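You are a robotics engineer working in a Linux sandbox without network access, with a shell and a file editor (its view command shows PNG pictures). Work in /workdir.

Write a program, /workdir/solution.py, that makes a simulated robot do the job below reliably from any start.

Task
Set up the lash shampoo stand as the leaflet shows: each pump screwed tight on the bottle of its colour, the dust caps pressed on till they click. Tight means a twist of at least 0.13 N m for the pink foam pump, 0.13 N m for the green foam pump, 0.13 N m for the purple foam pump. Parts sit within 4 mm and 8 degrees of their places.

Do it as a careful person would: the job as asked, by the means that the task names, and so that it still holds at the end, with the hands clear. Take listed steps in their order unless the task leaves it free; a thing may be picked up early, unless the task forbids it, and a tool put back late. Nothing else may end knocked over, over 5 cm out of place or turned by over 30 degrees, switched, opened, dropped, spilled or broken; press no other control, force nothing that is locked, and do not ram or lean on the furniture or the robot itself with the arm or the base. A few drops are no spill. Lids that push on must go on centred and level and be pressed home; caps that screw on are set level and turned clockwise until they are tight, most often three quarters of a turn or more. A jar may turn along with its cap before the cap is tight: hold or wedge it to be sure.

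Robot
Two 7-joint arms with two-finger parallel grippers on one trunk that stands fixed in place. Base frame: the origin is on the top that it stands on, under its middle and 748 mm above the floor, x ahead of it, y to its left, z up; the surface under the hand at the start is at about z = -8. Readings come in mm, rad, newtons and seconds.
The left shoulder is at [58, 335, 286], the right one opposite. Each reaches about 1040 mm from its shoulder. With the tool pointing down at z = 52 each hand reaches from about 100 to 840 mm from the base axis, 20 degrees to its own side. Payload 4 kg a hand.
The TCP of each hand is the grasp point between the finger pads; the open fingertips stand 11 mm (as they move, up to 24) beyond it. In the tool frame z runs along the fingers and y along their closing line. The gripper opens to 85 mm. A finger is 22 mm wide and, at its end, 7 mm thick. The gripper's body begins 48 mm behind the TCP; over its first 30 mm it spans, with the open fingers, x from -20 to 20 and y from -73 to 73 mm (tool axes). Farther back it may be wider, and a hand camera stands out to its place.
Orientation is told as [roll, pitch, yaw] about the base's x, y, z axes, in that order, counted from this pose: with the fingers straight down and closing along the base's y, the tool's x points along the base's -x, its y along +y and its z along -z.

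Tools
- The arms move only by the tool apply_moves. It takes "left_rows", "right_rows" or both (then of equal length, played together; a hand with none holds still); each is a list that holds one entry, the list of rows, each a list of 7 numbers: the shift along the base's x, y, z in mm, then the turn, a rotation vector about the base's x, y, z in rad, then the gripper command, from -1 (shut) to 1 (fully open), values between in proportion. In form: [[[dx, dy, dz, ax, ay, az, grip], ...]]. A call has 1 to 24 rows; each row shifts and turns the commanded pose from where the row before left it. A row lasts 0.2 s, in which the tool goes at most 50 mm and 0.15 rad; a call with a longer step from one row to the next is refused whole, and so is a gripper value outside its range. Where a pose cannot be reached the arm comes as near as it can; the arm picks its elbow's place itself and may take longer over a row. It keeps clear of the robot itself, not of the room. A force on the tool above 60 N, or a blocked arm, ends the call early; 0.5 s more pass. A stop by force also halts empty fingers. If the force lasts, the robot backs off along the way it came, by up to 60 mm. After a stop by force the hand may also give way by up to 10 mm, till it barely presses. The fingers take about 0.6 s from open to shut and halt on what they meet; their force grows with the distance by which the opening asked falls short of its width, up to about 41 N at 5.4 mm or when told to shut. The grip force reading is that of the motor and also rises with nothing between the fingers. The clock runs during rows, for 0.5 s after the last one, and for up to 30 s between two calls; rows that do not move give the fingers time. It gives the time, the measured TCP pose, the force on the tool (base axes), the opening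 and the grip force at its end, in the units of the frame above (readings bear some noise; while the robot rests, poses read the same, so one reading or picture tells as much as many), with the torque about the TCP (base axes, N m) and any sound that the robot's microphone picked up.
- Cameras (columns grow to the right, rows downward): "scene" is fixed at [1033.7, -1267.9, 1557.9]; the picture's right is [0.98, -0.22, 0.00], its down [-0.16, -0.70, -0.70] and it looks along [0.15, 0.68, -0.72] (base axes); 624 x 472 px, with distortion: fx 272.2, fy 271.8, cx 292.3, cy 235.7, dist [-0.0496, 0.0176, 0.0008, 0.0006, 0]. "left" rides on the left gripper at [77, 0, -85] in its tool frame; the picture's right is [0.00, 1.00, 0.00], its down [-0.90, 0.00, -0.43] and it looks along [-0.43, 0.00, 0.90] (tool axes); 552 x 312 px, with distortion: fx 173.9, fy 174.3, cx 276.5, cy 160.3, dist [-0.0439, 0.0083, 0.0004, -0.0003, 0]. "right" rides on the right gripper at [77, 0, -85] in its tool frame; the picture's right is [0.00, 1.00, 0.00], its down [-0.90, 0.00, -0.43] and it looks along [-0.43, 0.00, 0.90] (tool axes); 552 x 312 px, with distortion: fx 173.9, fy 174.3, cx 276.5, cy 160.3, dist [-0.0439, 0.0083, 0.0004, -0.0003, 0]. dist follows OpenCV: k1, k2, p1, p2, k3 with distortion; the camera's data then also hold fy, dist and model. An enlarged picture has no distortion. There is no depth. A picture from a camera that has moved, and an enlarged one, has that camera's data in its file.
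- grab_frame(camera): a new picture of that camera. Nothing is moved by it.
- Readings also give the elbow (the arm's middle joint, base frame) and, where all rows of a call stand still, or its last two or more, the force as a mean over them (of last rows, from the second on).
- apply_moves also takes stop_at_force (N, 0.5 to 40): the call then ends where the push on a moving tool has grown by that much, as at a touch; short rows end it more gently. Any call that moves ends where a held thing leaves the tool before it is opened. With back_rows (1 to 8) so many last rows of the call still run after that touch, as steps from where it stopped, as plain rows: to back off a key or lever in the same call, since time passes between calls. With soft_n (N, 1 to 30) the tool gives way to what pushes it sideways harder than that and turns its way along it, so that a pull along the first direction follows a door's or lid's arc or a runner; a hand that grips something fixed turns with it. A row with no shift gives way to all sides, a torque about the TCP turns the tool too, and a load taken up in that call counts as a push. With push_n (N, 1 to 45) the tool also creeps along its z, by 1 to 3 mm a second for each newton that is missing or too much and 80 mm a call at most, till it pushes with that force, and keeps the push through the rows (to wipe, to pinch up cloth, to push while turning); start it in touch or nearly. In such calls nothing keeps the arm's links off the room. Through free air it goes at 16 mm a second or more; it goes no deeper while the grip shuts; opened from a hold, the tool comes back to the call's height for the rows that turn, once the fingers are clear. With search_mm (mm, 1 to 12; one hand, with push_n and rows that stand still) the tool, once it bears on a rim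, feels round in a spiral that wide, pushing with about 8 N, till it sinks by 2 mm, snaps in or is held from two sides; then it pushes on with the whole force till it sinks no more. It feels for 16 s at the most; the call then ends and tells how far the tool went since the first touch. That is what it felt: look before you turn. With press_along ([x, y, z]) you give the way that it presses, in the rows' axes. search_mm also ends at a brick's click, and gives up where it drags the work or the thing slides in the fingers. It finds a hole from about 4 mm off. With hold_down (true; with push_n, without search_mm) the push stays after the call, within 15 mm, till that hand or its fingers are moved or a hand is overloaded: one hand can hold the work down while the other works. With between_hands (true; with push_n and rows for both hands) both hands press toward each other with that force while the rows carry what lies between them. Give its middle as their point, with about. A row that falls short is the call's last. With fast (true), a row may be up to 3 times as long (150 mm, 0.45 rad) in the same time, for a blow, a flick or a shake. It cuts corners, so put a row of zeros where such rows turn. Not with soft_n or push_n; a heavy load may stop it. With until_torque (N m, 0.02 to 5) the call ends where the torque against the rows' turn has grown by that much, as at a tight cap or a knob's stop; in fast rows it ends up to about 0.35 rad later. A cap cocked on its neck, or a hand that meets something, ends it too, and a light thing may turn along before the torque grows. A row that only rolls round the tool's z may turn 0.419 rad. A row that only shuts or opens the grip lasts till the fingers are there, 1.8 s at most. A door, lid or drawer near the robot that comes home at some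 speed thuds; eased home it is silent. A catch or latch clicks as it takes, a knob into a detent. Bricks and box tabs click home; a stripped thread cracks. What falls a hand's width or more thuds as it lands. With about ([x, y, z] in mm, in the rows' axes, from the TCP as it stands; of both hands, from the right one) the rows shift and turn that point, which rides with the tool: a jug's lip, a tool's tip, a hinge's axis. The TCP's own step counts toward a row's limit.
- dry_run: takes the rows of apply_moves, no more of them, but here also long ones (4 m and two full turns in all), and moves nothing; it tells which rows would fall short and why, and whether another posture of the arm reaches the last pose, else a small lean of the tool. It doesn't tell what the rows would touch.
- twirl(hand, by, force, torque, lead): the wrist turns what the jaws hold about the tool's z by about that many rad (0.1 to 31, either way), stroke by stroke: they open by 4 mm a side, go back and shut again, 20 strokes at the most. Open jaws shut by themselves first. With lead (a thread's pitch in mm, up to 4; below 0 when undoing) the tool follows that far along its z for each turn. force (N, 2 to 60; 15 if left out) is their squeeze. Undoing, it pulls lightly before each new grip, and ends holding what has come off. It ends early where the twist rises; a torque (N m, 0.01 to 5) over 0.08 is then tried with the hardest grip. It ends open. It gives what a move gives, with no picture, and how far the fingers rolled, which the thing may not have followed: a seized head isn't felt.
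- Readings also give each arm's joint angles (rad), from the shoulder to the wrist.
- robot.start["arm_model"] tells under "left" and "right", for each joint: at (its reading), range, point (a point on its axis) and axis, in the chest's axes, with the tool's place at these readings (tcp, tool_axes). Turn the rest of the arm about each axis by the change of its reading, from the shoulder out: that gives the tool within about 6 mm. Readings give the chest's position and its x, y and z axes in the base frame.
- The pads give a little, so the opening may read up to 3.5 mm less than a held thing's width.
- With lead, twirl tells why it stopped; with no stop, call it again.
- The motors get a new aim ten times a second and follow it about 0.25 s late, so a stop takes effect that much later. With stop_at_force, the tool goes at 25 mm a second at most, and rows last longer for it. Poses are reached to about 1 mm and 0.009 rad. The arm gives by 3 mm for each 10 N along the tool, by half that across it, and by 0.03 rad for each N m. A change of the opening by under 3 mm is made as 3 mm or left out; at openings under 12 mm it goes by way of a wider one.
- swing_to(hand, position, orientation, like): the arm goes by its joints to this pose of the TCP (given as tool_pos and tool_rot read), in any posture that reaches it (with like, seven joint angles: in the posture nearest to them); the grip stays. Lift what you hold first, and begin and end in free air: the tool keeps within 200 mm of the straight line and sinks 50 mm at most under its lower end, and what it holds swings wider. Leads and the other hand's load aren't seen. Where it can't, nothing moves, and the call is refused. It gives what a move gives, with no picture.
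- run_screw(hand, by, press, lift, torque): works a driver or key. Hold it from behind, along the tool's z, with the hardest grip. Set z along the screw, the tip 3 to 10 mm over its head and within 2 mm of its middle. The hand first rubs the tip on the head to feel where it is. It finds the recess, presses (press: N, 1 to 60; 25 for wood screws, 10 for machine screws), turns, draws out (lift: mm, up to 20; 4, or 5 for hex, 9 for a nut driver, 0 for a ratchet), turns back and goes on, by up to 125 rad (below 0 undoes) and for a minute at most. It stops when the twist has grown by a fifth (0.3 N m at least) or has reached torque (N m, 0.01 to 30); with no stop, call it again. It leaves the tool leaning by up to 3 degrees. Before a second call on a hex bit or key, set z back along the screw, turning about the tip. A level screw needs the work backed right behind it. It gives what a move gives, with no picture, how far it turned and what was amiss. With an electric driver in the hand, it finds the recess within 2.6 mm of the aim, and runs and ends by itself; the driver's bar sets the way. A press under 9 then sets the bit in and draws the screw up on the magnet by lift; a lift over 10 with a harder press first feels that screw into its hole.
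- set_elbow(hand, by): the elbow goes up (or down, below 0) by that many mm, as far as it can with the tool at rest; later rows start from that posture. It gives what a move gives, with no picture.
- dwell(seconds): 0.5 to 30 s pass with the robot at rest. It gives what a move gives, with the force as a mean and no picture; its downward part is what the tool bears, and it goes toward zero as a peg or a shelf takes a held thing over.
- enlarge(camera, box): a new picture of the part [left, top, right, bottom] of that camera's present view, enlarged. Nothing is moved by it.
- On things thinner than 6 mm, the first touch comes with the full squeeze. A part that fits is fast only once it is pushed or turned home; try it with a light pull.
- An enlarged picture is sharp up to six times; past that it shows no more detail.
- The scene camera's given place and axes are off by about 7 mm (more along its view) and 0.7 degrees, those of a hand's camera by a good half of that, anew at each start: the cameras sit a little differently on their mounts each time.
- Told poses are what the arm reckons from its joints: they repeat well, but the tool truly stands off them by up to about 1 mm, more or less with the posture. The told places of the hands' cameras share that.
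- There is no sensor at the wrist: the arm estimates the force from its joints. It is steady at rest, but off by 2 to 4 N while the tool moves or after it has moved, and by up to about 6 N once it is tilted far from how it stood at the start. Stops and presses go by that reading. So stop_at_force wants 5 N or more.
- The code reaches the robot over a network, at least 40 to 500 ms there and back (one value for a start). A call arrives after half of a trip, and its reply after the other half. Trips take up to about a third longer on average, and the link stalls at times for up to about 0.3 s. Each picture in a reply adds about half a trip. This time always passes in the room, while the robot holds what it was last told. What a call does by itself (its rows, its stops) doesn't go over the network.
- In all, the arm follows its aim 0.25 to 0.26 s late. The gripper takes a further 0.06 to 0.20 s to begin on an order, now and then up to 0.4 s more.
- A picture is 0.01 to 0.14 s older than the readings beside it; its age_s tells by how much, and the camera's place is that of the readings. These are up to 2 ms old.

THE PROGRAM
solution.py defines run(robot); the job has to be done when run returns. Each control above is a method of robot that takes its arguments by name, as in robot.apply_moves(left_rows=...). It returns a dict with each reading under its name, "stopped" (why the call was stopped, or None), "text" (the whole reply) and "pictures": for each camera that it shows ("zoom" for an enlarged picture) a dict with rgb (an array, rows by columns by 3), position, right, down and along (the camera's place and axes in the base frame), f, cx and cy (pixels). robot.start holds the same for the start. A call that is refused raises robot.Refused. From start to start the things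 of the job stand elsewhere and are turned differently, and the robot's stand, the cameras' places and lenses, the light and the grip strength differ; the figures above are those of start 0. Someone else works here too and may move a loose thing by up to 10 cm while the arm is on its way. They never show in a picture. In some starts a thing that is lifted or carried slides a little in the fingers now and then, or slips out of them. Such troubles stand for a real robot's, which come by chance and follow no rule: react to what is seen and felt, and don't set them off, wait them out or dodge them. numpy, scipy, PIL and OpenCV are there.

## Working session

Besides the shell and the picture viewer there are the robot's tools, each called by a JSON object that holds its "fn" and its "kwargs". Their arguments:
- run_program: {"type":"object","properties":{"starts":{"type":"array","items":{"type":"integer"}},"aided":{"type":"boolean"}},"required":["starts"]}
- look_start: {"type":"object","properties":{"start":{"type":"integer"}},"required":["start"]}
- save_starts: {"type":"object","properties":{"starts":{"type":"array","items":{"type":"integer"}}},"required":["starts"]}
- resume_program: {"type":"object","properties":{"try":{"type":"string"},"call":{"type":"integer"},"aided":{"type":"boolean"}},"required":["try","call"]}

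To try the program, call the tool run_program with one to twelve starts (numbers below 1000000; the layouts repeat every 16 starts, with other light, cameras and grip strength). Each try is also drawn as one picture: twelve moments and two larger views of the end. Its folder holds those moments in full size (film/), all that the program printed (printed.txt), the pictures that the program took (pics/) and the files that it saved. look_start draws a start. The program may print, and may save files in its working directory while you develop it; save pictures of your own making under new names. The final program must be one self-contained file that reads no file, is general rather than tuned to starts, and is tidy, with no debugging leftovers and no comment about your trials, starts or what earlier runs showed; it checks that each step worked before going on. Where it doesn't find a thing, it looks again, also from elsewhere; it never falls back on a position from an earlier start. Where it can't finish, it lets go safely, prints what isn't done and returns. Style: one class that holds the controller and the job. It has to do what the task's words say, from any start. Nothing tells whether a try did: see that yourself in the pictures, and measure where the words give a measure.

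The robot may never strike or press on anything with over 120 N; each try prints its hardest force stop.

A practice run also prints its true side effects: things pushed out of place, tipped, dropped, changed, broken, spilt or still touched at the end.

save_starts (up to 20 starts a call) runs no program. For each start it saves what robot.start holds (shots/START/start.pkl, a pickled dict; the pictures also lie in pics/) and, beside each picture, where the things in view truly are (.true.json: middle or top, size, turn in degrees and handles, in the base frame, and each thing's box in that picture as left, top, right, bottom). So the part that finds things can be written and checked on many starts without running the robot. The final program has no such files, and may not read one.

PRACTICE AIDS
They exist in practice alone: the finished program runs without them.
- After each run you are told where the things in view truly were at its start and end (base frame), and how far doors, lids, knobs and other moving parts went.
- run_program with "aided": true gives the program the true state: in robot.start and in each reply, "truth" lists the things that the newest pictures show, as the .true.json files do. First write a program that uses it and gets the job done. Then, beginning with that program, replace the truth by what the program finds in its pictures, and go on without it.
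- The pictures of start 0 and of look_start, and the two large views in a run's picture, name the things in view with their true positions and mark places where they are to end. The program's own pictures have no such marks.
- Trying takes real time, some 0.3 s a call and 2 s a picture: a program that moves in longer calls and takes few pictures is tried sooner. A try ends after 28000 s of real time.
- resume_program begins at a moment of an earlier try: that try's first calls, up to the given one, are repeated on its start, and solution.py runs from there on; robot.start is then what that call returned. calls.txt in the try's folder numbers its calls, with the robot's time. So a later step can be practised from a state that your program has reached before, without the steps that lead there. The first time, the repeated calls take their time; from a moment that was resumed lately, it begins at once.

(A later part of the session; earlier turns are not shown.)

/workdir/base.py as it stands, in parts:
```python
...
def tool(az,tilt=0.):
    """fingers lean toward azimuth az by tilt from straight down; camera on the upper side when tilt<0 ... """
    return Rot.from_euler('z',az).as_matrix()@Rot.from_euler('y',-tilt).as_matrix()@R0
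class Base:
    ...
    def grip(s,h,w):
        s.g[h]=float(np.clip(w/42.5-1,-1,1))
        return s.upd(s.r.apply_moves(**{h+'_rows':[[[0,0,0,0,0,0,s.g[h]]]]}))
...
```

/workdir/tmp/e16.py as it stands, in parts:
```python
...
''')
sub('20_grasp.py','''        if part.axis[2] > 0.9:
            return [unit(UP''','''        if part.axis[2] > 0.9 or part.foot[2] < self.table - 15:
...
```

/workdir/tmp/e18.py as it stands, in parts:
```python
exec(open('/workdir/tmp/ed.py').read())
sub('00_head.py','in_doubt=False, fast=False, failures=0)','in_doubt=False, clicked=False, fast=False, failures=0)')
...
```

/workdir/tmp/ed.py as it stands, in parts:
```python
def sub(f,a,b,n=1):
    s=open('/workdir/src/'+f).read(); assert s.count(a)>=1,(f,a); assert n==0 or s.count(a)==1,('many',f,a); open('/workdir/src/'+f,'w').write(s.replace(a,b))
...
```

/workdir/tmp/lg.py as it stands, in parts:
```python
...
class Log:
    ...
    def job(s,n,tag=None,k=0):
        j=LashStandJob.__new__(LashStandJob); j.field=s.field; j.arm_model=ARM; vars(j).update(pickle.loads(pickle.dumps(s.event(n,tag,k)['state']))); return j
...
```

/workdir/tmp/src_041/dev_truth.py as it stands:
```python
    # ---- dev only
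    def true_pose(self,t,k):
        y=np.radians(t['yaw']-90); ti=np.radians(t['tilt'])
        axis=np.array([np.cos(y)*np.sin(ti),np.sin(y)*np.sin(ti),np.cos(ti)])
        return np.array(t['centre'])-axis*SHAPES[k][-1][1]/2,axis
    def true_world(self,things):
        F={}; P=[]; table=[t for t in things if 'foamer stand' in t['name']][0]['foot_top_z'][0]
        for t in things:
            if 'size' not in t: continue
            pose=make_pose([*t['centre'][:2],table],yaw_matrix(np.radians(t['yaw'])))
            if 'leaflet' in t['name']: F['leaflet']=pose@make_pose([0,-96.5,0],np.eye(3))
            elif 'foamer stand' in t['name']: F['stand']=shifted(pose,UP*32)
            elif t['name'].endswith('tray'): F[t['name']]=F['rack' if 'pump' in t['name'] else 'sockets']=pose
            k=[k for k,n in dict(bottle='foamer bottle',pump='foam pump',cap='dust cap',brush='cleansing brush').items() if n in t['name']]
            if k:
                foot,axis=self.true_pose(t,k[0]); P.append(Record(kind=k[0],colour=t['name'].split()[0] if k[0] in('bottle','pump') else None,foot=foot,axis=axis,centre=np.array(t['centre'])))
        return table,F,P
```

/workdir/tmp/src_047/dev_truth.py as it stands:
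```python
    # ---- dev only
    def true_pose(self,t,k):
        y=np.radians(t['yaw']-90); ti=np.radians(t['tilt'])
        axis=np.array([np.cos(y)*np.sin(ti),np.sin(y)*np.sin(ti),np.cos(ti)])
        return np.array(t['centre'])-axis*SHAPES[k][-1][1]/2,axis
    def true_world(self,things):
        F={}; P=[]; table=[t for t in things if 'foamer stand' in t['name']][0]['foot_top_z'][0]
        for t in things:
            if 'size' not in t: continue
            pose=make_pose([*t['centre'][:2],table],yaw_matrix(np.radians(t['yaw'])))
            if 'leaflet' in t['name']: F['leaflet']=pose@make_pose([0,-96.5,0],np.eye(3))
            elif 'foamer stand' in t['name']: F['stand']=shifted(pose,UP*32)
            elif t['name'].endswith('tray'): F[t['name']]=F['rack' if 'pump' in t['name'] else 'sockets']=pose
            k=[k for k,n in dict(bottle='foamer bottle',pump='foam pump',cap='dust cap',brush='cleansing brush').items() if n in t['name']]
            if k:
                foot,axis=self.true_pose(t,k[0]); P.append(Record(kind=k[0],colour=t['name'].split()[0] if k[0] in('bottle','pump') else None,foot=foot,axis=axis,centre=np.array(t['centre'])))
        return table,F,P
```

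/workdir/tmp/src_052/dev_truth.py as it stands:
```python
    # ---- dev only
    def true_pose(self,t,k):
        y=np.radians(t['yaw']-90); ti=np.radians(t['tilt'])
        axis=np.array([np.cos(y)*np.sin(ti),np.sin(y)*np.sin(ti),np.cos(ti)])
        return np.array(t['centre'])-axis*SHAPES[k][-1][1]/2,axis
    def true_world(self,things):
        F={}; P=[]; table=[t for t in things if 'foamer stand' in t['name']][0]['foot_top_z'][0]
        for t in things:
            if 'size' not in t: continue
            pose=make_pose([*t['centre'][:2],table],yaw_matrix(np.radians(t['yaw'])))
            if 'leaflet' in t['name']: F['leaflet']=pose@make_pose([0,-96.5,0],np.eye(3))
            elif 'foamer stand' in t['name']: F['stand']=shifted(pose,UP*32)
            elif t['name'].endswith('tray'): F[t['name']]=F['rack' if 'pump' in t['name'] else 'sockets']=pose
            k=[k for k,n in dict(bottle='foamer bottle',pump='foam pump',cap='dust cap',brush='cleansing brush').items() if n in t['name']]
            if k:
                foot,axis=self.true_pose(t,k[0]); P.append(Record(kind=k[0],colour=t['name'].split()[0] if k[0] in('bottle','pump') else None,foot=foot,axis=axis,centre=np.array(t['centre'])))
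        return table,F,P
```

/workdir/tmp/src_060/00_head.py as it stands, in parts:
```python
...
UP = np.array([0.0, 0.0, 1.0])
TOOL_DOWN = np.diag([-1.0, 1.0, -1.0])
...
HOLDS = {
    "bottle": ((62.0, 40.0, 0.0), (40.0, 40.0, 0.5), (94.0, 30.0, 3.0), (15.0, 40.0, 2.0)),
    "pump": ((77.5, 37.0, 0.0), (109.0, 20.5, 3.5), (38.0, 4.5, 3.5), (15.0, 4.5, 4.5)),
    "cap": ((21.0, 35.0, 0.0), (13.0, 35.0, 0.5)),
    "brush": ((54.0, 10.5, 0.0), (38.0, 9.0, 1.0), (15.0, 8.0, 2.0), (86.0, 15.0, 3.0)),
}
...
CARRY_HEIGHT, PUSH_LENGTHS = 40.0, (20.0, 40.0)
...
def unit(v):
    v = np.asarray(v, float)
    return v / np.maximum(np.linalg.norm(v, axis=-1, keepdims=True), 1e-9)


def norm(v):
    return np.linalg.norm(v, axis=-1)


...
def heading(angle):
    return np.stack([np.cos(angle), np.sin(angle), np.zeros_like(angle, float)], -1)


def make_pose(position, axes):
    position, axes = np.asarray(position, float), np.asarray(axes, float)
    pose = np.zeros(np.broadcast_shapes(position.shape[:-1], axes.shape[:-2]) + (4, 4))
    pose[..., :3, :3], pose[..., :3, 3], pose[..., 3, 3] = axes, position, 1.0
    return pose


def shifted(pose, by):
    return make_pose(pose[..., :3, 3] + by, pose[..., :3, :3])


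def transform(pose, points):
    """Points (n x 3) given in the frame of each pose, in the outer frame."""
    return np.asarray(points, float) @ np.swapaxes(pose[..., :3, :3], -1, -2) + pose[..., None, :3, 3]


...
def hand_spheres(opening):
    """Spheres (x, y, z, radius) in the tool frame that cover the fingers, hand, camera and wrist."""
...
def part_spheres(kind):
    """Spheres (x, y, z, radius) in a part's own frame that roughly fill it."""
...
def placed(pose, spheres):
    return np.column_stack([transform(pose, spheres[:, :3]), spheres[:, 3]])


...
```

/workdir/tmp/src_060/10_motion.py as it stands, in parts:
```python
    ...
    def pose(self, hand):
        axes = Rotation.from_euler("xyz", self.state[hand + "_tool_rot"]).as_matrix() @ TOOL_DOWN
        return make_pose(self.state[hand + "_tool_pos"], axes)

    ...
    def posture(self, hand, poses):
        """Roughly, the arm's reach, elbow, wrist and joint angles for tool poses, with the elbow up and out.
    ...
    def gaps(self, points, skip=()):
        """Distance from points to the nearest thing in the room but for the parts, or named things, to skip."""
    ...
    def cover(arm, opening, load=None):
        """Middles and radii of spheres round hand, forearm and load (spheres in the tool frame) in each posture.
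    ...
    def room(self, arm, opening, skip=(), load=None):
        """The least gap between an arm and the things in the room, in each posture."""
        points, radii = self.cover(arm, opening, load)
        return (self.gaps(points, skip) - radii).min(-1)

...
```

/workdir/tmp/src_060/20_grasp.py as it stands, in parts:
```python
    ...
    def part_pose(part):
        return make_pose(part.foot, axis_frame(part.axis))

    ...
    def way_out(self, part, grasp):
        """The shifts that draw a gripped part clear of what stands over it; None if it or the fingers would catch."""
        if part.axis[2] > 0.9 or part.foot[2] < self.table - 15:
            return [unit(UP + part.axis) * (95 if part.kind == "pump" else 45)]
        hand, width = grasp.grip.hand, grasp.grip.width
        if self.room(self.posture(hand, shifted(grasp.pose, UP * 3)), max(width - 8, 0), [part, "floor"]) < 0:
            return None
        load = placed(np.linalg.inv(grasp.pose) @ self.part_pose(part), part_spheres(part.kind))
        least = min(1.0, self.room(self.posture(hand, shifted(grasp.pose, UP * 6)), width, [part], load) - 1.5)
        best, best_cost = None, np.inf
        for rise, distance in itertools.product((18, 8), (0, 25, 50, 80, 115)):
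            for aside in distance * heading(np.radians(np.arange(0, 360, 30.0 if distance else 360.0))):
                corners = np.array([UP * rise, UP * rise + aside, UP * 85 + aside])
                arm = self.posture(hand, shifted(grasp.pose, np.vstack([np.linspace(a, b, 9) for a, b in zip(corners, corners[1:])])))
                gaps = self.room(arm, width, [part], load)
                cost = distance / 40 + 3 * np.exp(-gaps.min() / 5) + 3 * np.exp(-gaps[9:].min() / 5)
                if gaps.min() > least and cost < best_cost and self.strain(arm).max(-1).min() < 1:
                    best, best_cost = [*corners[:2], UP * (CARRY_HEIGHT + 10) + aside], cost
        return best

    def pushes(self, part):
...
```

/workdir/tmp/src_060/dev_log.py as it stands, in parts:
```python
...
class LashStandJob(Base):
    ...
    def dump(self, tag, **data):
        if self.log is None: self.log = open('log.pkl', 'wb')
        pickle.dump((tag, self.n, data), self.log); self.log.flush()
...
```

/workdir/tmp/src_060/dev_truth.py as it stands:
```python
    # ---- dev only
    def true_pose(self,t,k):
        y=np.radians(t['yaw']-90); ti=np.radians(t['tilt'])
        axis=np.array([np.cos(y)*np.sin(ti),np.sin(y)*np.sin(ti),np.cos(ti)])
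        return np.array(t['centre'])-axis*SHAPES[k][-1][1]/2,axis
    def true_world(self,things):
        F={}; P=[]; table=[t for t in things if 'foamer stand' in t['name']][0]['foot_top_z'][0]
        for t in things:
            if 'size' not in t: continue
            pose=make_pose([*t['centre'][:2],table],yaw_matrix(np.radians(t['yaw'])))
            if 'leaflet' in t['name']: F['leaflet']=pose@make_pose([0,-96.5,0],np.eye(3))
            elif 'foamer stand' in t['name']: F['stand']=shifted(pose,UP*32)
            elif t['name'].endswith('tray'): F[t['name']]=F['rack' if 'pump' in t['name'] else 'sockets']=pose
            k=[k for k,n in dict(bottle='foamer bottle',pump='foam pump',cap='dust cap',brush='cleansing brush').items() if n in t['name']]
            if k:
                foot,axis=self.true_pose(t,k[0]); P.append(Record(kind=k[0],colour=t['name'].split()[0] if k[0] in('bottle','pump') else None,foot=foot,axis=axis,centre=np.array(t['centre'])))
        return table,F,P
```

```bash
cd /workdir; for r in 040_start118 036_start102 035_start86; do echo $r; grep -E -A7 "install green pump" runs/$r/log.txt | cut -c1-170 | head -9; done
cat > tmp/wo.py <<'E'
exec(open('/workdir/tmp/lg.py').read())
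cases=[]
for f in sorted(glob.glob('runs/0[3-5]*/log.pkl')):
    run=f.split('/')[1]
    if int(run[:3])<35: continue
    try: L=Log(run)
    except Exception as e: print(run,e); continue
    if L.field is None: continue
    for tag,n,d in L.ev:
        if tag!='confirm': continue
        j=L.job(n,'confirm'); hand=d['hand']; tool=j.pose(hand); pose=shifted(tool,60*tool[:3,2])
        parts=[p for p in j.parts if p.foot is not None]
        def dist(p): return norm(placed(j.part_pose(p),part_spheres(p.kind))[:,:3]-(pose[:3,3]+10*pose[:3,2])).min()
        k=min((i for i,p in enumerate(j.parts) if p.foot is not None),key=lambda i:dist(j.parts[i])); part=j.parts[k]
        if part.axis[2]>0.9 or part.foot[2]<j.table-15: continue
        st=(pose[:3,3]+10*pose[:3,2]-part.foot)@part.axis; w=min(HOLDS[part.kind],key=lambda h:abs(h[0]-st))[1]
        cases.append((run,n,k,Record(grip=Record(hand=hand,width=w),pose=pose)))
pickle.dump(cases,open('tmp/wo_cases.pkl','wb')); print(len(cases))
E
python3 tmp/wo.py
cat > tmp/wo2.py <<'E'
exec(open('/workdir/tmp/lg.py').read())
cases=pickle.load(open('tmp/wo_cases.pkl','rb')); L=None; last=None; out=[]
for run,n,k,g in cases:
    if run!=last: L=Log(run); last=run
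    j=L.job(n,'confirm'); part=j.parts[k]; hand,width=g.grip.hand,g.grip.width
    load=placed(np.linalg.inv(g.pose)@j.part_pose(part),part_spheres(part.kind))
    r0=j.room(j.posture(hand,shifted(g.pose,UP*6)),width,[part],load)
    t=time.time(); w=j.way_out(part,g); t=time.time()-t; gl=gh=np.nan
    if w is not None:
        path=np.vstack([np.linspace(a,b,60) for a,b in zip(w,w[1:])]); arm=j.posture(hand,shifted(g.pose,path))
        gl=(j.gaps(transform(arm.tool,load[:,:3]),[part])-load[:,3]).min(); gh=j.room(arm,width,[part]).min()
    out.append((run,n,part.kind,r0,None if w is None else w[-1],gl,gh,t))
    if r0<2.5 or w is None or min(gl,gh)<2: print(run,n,part.kind,f'start {r0:.1f} load {gl:.1f} hand {gh:.1f}',None if w is None else (w[0][2],w[-1]),f'{t:.2f}s')
pickle.dump(out,open(f'tmp/wo_{sys.argv[1]}.pkl','wb'))
E
python3 tmp/wo2.py old
```

```text
040_start118
[773 1316s cpu105] == install green pump
[773 1316s cpu105] locate green pump
[777 1331s cpu106]  recognise green pump 4.0 [775, 777] True 0.41 col 1.00 std 1.00 [514.8 212.2  20.4] moved [ 0.3  1.  -1.8] err [-0.2  0.9 -0.3] tilt 92/92 yaw -114.0
[777 1331s cpu106]  recognise cap 2.0 [775, 777] True 0.32 col 1.17 std 1.00 [666.8  92.8  15.8] moved [-0.8  0.4 -2.2] err [-1.2  0.8 -1.6] tilt 0/0 yaw 42.0
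[777 1331s cpu107] grasp left st77 sl90 side-1 d11 c2.2 None
[777 1331s cpu107] grasp left st77 sl78 side-1 d16 c3.1 None
[777 1331s cpu107] grasp left st77 sl90 side-1 d16 c3.1 None
[777 1331s cpu107] grasp right st77 sl102 side1 d16 c3.4 None
036_start102
035_start86
[1375 2357s cpu336] == install green pump
[1375 2357s cpu336] locate green pump
[1380 2374s cpu336]  recognise green pump 4.0 [1378, 1380] True 0.47 col 1.00 std 1.00 [514.8 211.1  21. ] moved [-0.1  0.2  0.4] err [-0.1 -0.1  0.5] tilt 93/92 yaw -116
[1380 2374s cpu337] grasp left st77 sl90 side-1 d11 c2.0 None
[1380 2374s cpu337] grasp left st77 sl78 side-1 d16 c2.9 None
[1380 2374s cpu338] grasp left st77 sl90 side-1 d16 c3.1 None
[1380 2374s cpu338] grasp right st77 sl102 side1 d16 c3.1 None
[1380 2374s cpu338] grasp left st77 sl102 side-1 d16 c3.7 None
--
403
035_start80 372 pump start 0.9 load 6.4 hand 19.6 (np.float64(18.0), array([21.65, 12.5 , 50.  ])) 0.23s
035_start81 318 pump start 2.0 load 2.0 hand 15.8 (np.float64(18.0), array([ 21.65, -12.5 ,  50.  ])) 0.24s
035_start81 557 pump start -18.5 load nan hand nan None 0.00s
035_start81 746 pump start 0.1 load 0.9 hand 16.4 (np.float64(18.0), array([25.,  0., 50.])) 0.26s
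035_start81 791 pump start 0.1 load 1.3 hand 15.3 (np.float64(18.0), array([25.,  0., 50.])) 0.26s
035_start81 829 pump start -0.5 load 0.8 hand 13.9 (np.float64(18.0), array([-12.5 ,  21.65,  50.  ])) 0.26s
035_start81 860 pump start 0.7 load 1.4 hand 18.8 (np.float64(18.0), array([-12.5 ,  21.65,  50.  ])) 0.26s
035_start81 904 pump start -0.7 load 0.4 hand 14.7 (np.float64(18.0), array([25.,  0., 50.])) 0.25s
035_start81 946 pump start 1.0 load 1.0 hand 7.6 (np.float64(18.0), array([25.,  0., 50.])) 0.26s
035_start81 1300 brush start -28.8 load nan hand nan None 0.00s
035_start82 353 bottle start -32.0 load nan hand nan None 0.00s
035_start82 418 bottle start -28.1 load nan hand nan None 0.00s
035_start82 481 bottle start -22.2 load nan hand nan None 0.00s
035_start82 537 bottle start -23.4 load nan hand nan None 0.00s
035_start82 596 bottle start -8.8 load nan hand nan None 0.00s
035_start82 654 bottle start -5.6 load nan hand nan None 0.00s
035_start82 712 bottle start -5.5 load nan hand nan None 0.00s
035_start84 664 pump start -0.8 load 1.8 hand 5.1 (np.float64(18.0), array([-21.65, -12.5 ,  50.  ])) 0.23s
035_start86 1396 pump start 0.7 load 0.7 hand 19.4 (np.float64(18.0), array([-12.5 ,  21.65,  50.  ])) 0.22s
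035_start86 1927 pump start 1.0 load 9.0 hand 18.6 (np.float64(18.0), array([ 0.,  0., 50.])) 0.24s
035_start88 270 bottle start -2.5 load nan hand nan None 0.00s
035_start88 799 pump start -2.2 load -2.2 hand 33.6 (np.float64(18.0), array([12.5 , 21.65, 50.  ])) 0.23s
035_start90 625 pump start -0.2 load 5.0 hand 20.8 (np.float64(18.0), array([-21.65,  12.5 ,  50.  ])) 0.24s
035_start92 371 pump start -6.1 load -6.1 hand 15.5 (np.float64(18.0), array([-25.,   0.,  50.])) 0.23s
035_start92 1544 pump start 0.1 load 0.3 hand 16.3 (np.float64(18.0), array([-12.5 , -21.65,  50.  ])) 0.23s
035_start92 2027 cap start 2.3 load nan hand nan None 0.00s
035_start92 2237 brush start 1.8 load 13.8 hand 18.9 (np.float64(18.0), array([ 0.,  0., 50.])) 0.21s
035_start92 2274 brush start -0.9 load 9.1 hand 21.2 (np.float64(18.0), array([ 0.,  0., 50.])) 0.21s
035_start92 2305 brush start 0.4 load 10.9 hand 25.3 (np.float64(18.0), array([ 0.,  0., 50.])) 0.21s
035_start92 2324 brush start 0.6 load 10.9 hand 19.0 (np.float64(18.0), array([ 0.,  0., 50.])) 0.23s
035_start92 2363 brush start -15.4 load nan hand nan None 0.00s
035_start94 508 pump start -18.9 load nan hand nan None 0.00s
035_start94 934 cap start -1.2 load -0.9 hand 7.0 (np.float64(18.0), array([-21.65, -12.5 ,  50.  ])) 0.22s
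035_start94 1210 brush start 1.1 load 13.1 hand 20.3 (np.float64(18.0), array([ 0.,  0., 50.])) 0.22s
037_start102 596 pump start 4.8 load 0.0 hand 16.5 (np.float64(18.0), array([57.5 , 99.59, 50.  ])) 0.22s
037_start107 387 pump start 2.1 load 2.1 hand 14.3 (np.float64(18.0), array([12.5 , 21.65, 50.  ])) 0.21s
037_start109 438 pump start -0.8 load 7.7 hand 24.3 (np.float64(18.0), array([ 0.,  0., 50.])) 0.25s
037_start112 507 pump start 2.4 load nan hand nan None 0.00s
040_start113 357 pump start 0.8 load 2.7 hand 26.4 (np.float64(18.0), array([25.,  0., 50.])) 0.23s
040_start113 389 pump start -1.5 load 10.1 hand 19.9 (np.float64(18.0), array([ 0.,  0., 50.])) 0.26s
040_start113 567 pump start 0.4 load 2.6 hand 11.8 (np.float64(18.0), array([21.65, 12.5 , 50.  ])) 0.23s
040_start113 597 pump start -2.2 load 9.4 hand 22.8 (np.float64(18.0), array([ 0.,  0., 50.])) 0.25s
040_start114 524 pump start 1.8 load 13.8 hand 17.9 (np.float64(18.0), array([ 0.,  0., 50.])) 0.22s
040_start115 305 pump start 2.4 load 18.1 hand 2.4 (np.float64(18.0), array([-12.5 , -21.65,  50.  ])) 0.26s
040_start115 780 pump start 1.8 load 2.1 hand 17.8 (np.float64(18.0), array([57.5 , 99.59, 50.  ])) 0.22s
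040_start116 675 pump start -2.2 load 1.9 hand 4.5 (np.float64(18.0), array([-21.65, -12.5 ,  50.  ])) 0.21s
040_start116 1318 brush start 0.8 load 6.2 hand 10.5 (np.float64(18.0), array([12.5 , 21.65, 50.  ])) 0.26s
040_start116 1790 brush start -6.0 load nan hand nan None 0.00s
040_start117 695 pump start -1.2 load nan hand nan None 0.00s
040_start117 955 pump start -1.1 load 7.4 hand 15.9 (np.float64(18.0), array([ -0., -25.,  50.])) 0.23s
040_start117 970 pump start -1.1 load 7.1 hand 15.9 (np.float64(18.0), array([ -0., -25.,  50.])) 0.23s
040_start118 429 pump start 1.5 load 3.7 hand 10.1 (np.float64(18.0), array([25.,  0., 50.])) 0.24s
040_start118 460 pump start 1.2 load 1.2 hand 10.8 (np.float64(18.0), array([ 0., 25., 50.])) 0.24s
040_start118 793 pump start 1.4 load 1.4 hand 15.2 (np.float64(18.0), array([-21.65,  12.5 ,  50.  ])) 0.24s
040_start118 1752 cap start -6.7 load nan hand nan None 0.00s
040_start118 1882 cap start -1.4 load -1.3 hand -2.2 (np.float64(18.0), array([-21.65, -12.5 ,  50.  ])) 0.23s
041_start119 522 pump start -3.1 load 6.1 hand 11.1 (np.float64(18.0), array([12.5 , 21.65, 50.  ])) 0.25s
041_start119 705 pump start 1.2 load 1.8 hand 27.0 (np.float64(18.0), array([12.5 , 21.65, 50.  ])) 0.24s
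041_start120 314 pump start -18.4 load -14.5 hand 8.7 (np.float64(18.0), array([-57.5 , -99.59,  50.  ])) 0.25s
041_start120 646 pump start 1.0 load 1.0 hand 31.6 (np.float64(18.0), array([12.5 , 21.65, 50.  ])) 0.22s
041_start120 674 pump start -3.7 load -3.3 hand 11.7 (np.float64(18.0), array([25.,  0., 50.])) 0.22s
041_start122 474 pump start -0.0 load 1.1 hand 27.7 (np.float64(18.0), array([25.,  0., 50.])) 0.24s
041_start127 638 pump start -2.1 load -2.1 hand 22.7 (np.float64(18.0), array([-12.5 , -21.65,  50.  ])) 0.23s
041_start129 321 pump start -1.0 load 8.9 hand 18.5 (np.float64(18.0), array([ 0.,  0., 50.])) 0.25s
043_start141 1079 cap start 0.4 load 12.4 hand 21.1 (np.float64(18.0), array([ 0.,  0., 50.])) 0.19s
043_start141 1138 cap start -0.5 load 11.5 hand 18.9 (np.float64(18.0), array([ 0.,  0., 50.])) 0.20s
043_start141 1621 cap start 2.2 load 14.2 hand 18.0 (np.float64(18.0), array([ 0., 25., 50.])) 0.20s
043_start142 280 pump start -6.1 load -6.1 hand 17.5 (np.float64(18.0), array([-43.3, -25. ,  50. ])) 0.22s
043_start143 342 pump start -0.7 load 11.2 hand 15.1 (np.float64(18.0), array([ 0.,  0., 50.])) 0.22s
043_start143 686 pump start 1.7 load 11.1 hand 18.3 (np.float64(18.0), array([ 0.,  0., 50.])) 0.21s
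043_start145 368 pump start -3.3 load 8.5 hand 16.5 (np.float64(18.0), array([ 0.,  0., 50.])) 0.25s
043_start145 578 pump start 2.0 load 8.1 hand 2.0 (np.float64(8.0), array([-12.5 ,  21.65,  50.  ])) 0.23s
043_start145 645 pump start -0.3 load 9.5 hand 19.7 (np.float64(18.0), array([ 0.,  0., 50.])) 0.24s
043_start145 808 pump start 0.0 load 0.0 hand 3.5 (np.float64(18.0), array([-50.,   0.,  50.])) 0.23s
043_start146 356 pump start -1.8 load 10.0 hand 14.6 (np.float64(18.0), array([ 0.,  0., 50.])) 0.22s
043_start147 810 pump start 2.1 load 2.3 hand 17.8 (np.float64(18.0), array([57.5 , 99.59, 50.  ])) 0.22s
043_start148 648 pump start -0.6 load 1.4 hand 7.6 (np.float64(18.0), array([-12.5 , -21.65,  50.  ])) 0.21s
043_start148 1265 brush start -1.8 load -1.8 hand 17.1 (np.float64(18.0), array([ 0., 25., 50.])) 0.26s
046_start152 691 pump start -2.2 load -2.2 hand 33.2 (np.float64(18.0), array([12.5 , 21.65, 50.  ])) 0.21s
046_start155 401 pump start 1.8 load 1.8 hand 14.6 (np.float64(18.0), array([12.5 , 21.65, 50.  ])) 0.21s
046_start158 280 pump start 1.9 load 1.9 hand 27.0 (np.float64(18.0), array([-25.,   0.,  50.])) 0.22s
046_start159 615 pump start -0.4 load -0.4 hand 23.3 (np.float64(18.0), array([-12.5 , -21.65,  50.  ])) 0.22s
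046_start161 686 pump start 0.2 load 0.2 hand 16.0 (np.float64(18.0), array([-21.65, -12.5 ,  50.  ])) 0.23s
051_start184 479 pump start 0.3 load 4.8 hand 2.2 (np.float64(18.0), array([-40.  ,  69.28,  50.  ])) 0.21s
051_start184 738 pump start -3.8 load -2.8 hand 2.5 (np.float64(18.0), array([25.,  0., 50.])) 0.21s
051_start184 951 pump start -1.5 load 5.6 hand -2.5 (np.float64(8.0), array([-57.5 ,  99.59,  50.  ])) 0.21s
051_start184 968 pump start -3.1 load 3.9 hand -4.3 (np.float64(8.0), array([-57.5 ,  99.59,  50.  ])) 0.20sgrep: runs/036_start102/log.txt: No such file or directory
```

```bash
cd /workdir; cat > tmp/wo3.py <<'E'
exec(open('/workdir/tmp/lg.py').read())
import collections
rng=np.random.default_rng(0); C=collections.Counter()
for run,n in (('040_start118',780),('035_start86',1396),('037_start102',596)):
    L=Log(run)
    for i in range(14):
        j=L.job(n,'confirm'); part=next(p for p in j.parts if (p.kind,p.colour)==('pump','green'))
        if i==0: print(run,part.seen_at,part.axis,j.table)
        d=rng.normal(0,1.0,3); part.foot=part.foot+d
        for k in ('leaflet','rack'): j.fixed[k]=shifted(j.fixed[k],rng.normal(0,1.5,3)*(1,1,0))
        R=Rotation.from_euler('xyz',[-0.257,0.028,2.845]).as_matrix()@TOOL_DOWN
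        g=Record(grip=Record(hand='left',width=37.),pose=make_pose(part.foot+77.5*part.axis-11*R[:,2],R))
        w=j.way_out(part,g); C[None if w is None else (int(w[0][2]),*np.rint(w[-1]).astype(int).tolist())]+=1
print(C)
E
python3 tmp/wo3.py; python3 -c "
exec(open('/workdir/tmp/data.py').read()); print(len(hand_spheres(37.)), hand_spheres(37.)[:,3].min(), len(part_spheres('pump')))"
```

```text
040_start118 [512.41 164.8   10.8 ] [-0.79 -0.61  0.  ] -8.102408213786155
035_start86 [505.03 154.52  13.78] [-0.72 -0.63 -0.28] -8.561669142265039
037_start102 [514.63 210.22  21.5 ] [-0.96  0.27 -0.06] -8.24211835476109
Counter({(18, -12, 22, 50): 14, (18, -22, 12, 50): 11, (18, 58, 100, 50): 10, (18, -25, 0, 50): 3, None: 3, (18, 40, 69, 50): 1})
44 3.6 10
```

```bash
cd /workdir; cat > tmp/wo3.py <<'E'
exec(open('/workdir/tmp/lg.py').read())
import collections
rng=np.random.default_rng(0); C=collections.defaultdict(list)
L0=Log('037_start102'); p0=next(p for p in L0.job(596,'confirm').parts if (p.kind,p.colour)==('pump','green'))
for run,n in (('040_start118',780),('035_start86',1396),('037_start102',596)):
    L=Log(run)
    for i in range(40):
        j=L.job(n,'confirm'); part=next(p for p in j.parts if (p.kind,p.colour)==('pump','green'))
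        part.axis=unit(p0.axis+rng.normal(0,.015,3)); part.foot=p0.foot+70*(p0.axis-part.axis)+rng.normal(0,1.0,3)
        j.fixed['leaflet']=shifted(j.fixed['leaflet'],rng.normal(0,4,3)*(1,1,0))
        j.fixed['rack']=shifted(j.fixed['rack'],rng.normal(0,1.5,3)*(1,1,0))
        R=Rotation.from_euler('xyz',[-0.257,0.028,2.845]).as_matrix()@TOOL_DOWN
        g=Record(grip=Record(hand='left',width=37.),pose=make_pose(part.foot+77.5*part.axis-16*R[:,2],R))
        load=placed(np.linalg.inv(g.pose)@j.part_pose(part),part_spheres(part.kind))
        r0=j.room(j.posture('left',shifted(g.pose,UP*6)),37.,[part],load)
        w=j.way_out(part,g); C[None if w is None else (int(w[0][2]),*np.rint(w[-1]).astype(int).tolist())].append(r0)
for k,v in C.items(): print(k,len(v),np.percentile(v,(0,50,100)))
E
python3 tmp/wo3.py
```

```text
None 75 [-0.8   3.87  6.26]
(18, 58, 100, 50) 23 [2.7  4.86 6.4 ]
(18, 0, 0, 50) 10 [-1.35 -0.56  0.13]
(18, -40, -69, 50) 4 [-3.66 -2.13 -1.31]
(18, 40, 69, 50) 6 [4.12 4.74 5.25]
(18, -25, -43, 50) 1 [-2.22 -2.22 -2.22]
(18, 13, 22, 50) 1 [1.22 1.22 1.22]
```

```bash
cd /workdir; grep -n "part_spheres\|self.boxes(" src/*.py; python3 - <<'E'
exec(open('tmp/ed.py').read())
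sub('20_grasp.py', '''        least = min(1.0, self.room(self.posture(hand, shifted(grasp.pose, UP * 6)), width, [part], load) - 1.5)
        best, best_cost = None, np.inf
        for rise, distance in itertools.product((18, 8), (0, 25, 50, 80, 115)):
            for aside in distance * heading(np.radians(np.arange(0, 360, 30.0 if distance else 360.0))):
                corners = np.array([UP * rise, UP * rise + aside, UP * 85 + aside])
                arm = self.posture(hand, shifted(grasp.pose, np.vstack([np.linspace(a, b, 9) for a, b in zip(corners, corners[1:])])))
                gaps = self.room(arm, width, [part], load)
                cost = distance / 40 + 3 * np.exp(-gaps.min() / 5) + 3 * np.exp(-gaps[9:].min() / 5)
                if gaps.min() > least and cost < best_cost and self.strain(arm).max(-1).min() < 1:
                    best, best_cost = [*corners[:2], UP * (CARRY_HEIGHT + 10) + aside], cost
        return best
''', '''        points, radii = self.cover(self.posture(hand, grasp.pose), width, np.vstack([load, (load[1:] + load[:-1]) / 2]))
        radii = np.minimum(radii + 1, self.gaps(points + UP * 6, [part]) - 1.5)
        best, best_cost = None, np.inf
        for distance, rise in itertools.product((0, 25, 50, 80, 115), (18, 8, 32)):
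            for aside in distance * heading(np.radians(np.arange(0, 360, 15.0 if distance else 360.0))):
                if distance / 40 > best_cost:
                    return best
                corners = np.array([UP * rise, UP * rise + aside, UP * 85 + aside])
                up, across, out = ((self.gaps(points + np.linspace(a, b, int(norm(b - a) / 3) + 2)[:, None], [part]) - radii).min()
                                   for a, b in zip([UP * 6, *corners], corners))
                cost = distance / 40 + 2.5 * np.exp(-min(across, out) / 5) + 2.5 * np.exp(-out / 5)
                strain = self.strain(self.posture(hand, shifted(grasp.pose, corners))).max(-1).min()
                if min(up, across, out) > 0 and strain < 1 and cost < best_cost:
                    best, best_cost = [*corners[:2], UP * (CARRY_HEIGHT + 10) + aside], cost
        return best
''')
sub('20_grasp.py', '''        """The shifts that draw a gripped part clear of what stands over it; None if it or the fingers would catch."""
''', '''        """The shifts that draw a gripped part clear of what stands over it; None if it or the fingers would catch.

        A piece that touches something to begin with may stay about as close; all others have to keep clear."""
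''')
E
python3 tmp/wo3.py; python3 tmp/wo2.py new > tmp/wo_new.txt; cat > tmp/wo4.py <<'E'
import pickle,numpy as np
np.set_printoptions(precision=0,suppress=True)
A=pickle.load(open('tmp/wo_old.pkl','rb'));B=pickle.load(open('tmp/wo_new.pkl','rb'))
print('none',sum(a[4] is None for a in A),sum(b[4] is None for b in B),'time',np.percentile([b[7] for b in B],(50,90,100))*1000)
for a,b in zip(A,B):
    if (a[4] is None)!=(b[4] is None) or (b[4] is not None and (min(b[5:7])<1 or np.linalg.norm(b[4][:2])>60)): print(a[0],a[1],a[2],f'start {a[3]:.1f} | {a[5]:.1f} {a[6]:.1f}',a[4],f'| {b[5]:.1f} {b[6]:.1f}',b[4])
E
python3 tmp/wo4.py
```

```text
src/00_head.py:250:def part_spheres(kind):
src/10_motion.py:136:                             for pose, half in self.boxes(())])
src/10_motion.py:154:        for pose, half in self.boxes(skip):
src/10_motion.py:195:        return placed(held.in_hand, part_spheres(held.part.kind)) if held else np.zeros((0, 4))
src/20_grasp.py:93:        load = placed(np.linalg.inv(grasp.pose) @ self.part_pose(part), part_spheres(part.kind))
src/20_grasp.py:108:        spheres = placed(self.part_pose(part), part_spheres(part.kind))
src/20_grasp.py:139:        kind, spheres, options = held.part.kind, part_spheres(held.part.kind), []
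src/35_fit.py:10:        for pose, half in self.boxes(skip):
src/35_fit.py:21:            placed(self.part_pose(part), part_spheres(part.kind)) for part in self.parts
src/40_find.py:167:        spheres = part_spheres(part.kind)
src/45_locate.py:79:        above, spheres = middle - self.middle(kind, rest), placed(rest, part_spheres(kind))
src/45_locate.py:105:        views = self.close_views(middle, 215, 85, 2, transform(pose, part_spheres(part.kind)[:, :3]) + 12 * UP)
None 21 [-1.72  0.13  4.05]
(32, 58, 100, 50) 82 [-3.66  4.02  6.4 ]
(32, 40, 69, 50) 13 [1.01 5.   5.88]
(32, -22, 12, 50) 2 [5.02 5.13 5.25]
(32, -6, 24, 50) 1 [4.61 4.61 4.61]
(32, -12, 22, 50) 1 [4.26 4.26 4.26]
none 17 17 time [  18. 1298. 2200.]
035_start80 557 pump start 6.4 | 7.4 8.6 [ -0. -80.  50.] | 7.4 8.6 [ -0. -80.  50.]
035_start86 1396 pump start 0.7 | 0.7 19.4 [-12.  22.  50.] | 0.7 25.2 [-18.  18.  50.]
035_start92 371 pump start -6.1 | -6.1 15.5 [-25.   0.  50.] | -6.1 22.1 [-25.   0.  50.]
035_start94 468 pump start 3.9 | 11.9 14.4 [-40.  69.  50.] | 15.4 18.5 [-40.  69.  50.]
037_start102 596 pump start 4.8 | 0.0 16.5 [ 58. 100.  50.] | 6.1 22.6 [ 58. 100.  50.]
037_start110 435 pump start 3.9 | 9.4 13.8 [-40.  69.  50.] | 14.4 16.1 [-57.  57.  50.]
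037_start112 464 pump start 6.5 | 8.1 10.0 [ -0. -80.  50.] | 8.1 10.0 [ -0. -80.  50.]
040_start115 780 pump start 1.8 | 2.1 17.8 [ 58. 100.  50.] | 8.0 24.0 [ 58. 100.  50.]
041_start120 314 pump start -18.4 | -14.5 8.7 [ -58. -100.   50.] | -5.3 15.9 [ 22. -13.  50.]
041_start126 476 pump start 4.0 | 12.0 14.2 [-40.  69.  50.] | 15.0 17.1 [-40.  69.  50.]
041_start127 638 pump start -2.1 | -2.1 22.7 [-13. -22.  50.] | -2.1 25.6 [-25.   0.  50.]
041_start128 435 pump start 6.3 | 7.6 8.7 [ -0. -80.  50.] | 7.6 8.7 [ -0. -80.  50.]
043_start142 280 pump start -6.1 | -6.1 17.5 [-43. -25.  50.] | -6.1 15.1 [-13. -22.  50.]
043_start142 452 pump start 4.1 | 12.2 14.6 [-40.  69.  50.] | 14.9 16.6 [-40.  69.  50.]
043_start147 810 pump start 2.1 | 2.3 17.8 [ 58. 100.  50.] | 7.4 24.8 [ 58. 100.  50.]
043_start148 298 pump start 5.7 | 9.9 13.8 [80.  0. 50.] | 9.9 13.8 [80.  0. 50.]
043_start148 1265 brush start -1.8 | -1.8 17.1 [ 0. 25. 50.] | -1.8 17.8 [-6. 24. 50.]
046_start158 457 pump start 4.4 | 12.4 15.4 [-40.  69.  50.] | 14.8 18.5 [-40.  69.  50.]
046_start159 615 pump start -0.4 | -0.4 23.3 [-13. -22.  50.] | -0.4 26.9 [-25.   0.  50.]
046_start160 640 pump start 6.3 | 8.3 9.9 [ -0. -80.  50.] | 8.3 9.9 [ -0. -80.  50.]
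051_start184 461 pump start 2.5 | 4.6 3.5 [-40.  69.  50.] | 4.6 3.5 [-40.  69.  50.]
051_start184 479 pump start 0.3 | 4.8 2.2 [-40.  69.  50.] | 4.8 2.2 [-40.  69.  50.]
051_start184 951 pump start -1.5 | 5.6 -2.5 [-57. 100.  50.] | 5.6 -2.5 [-57. 100.  50.]
051_start184 968 pump start -3.1 | 3.9 -4.3 [-57. 100.  50.] | 3.9 -4.3 [-57. 100.  50.]
```

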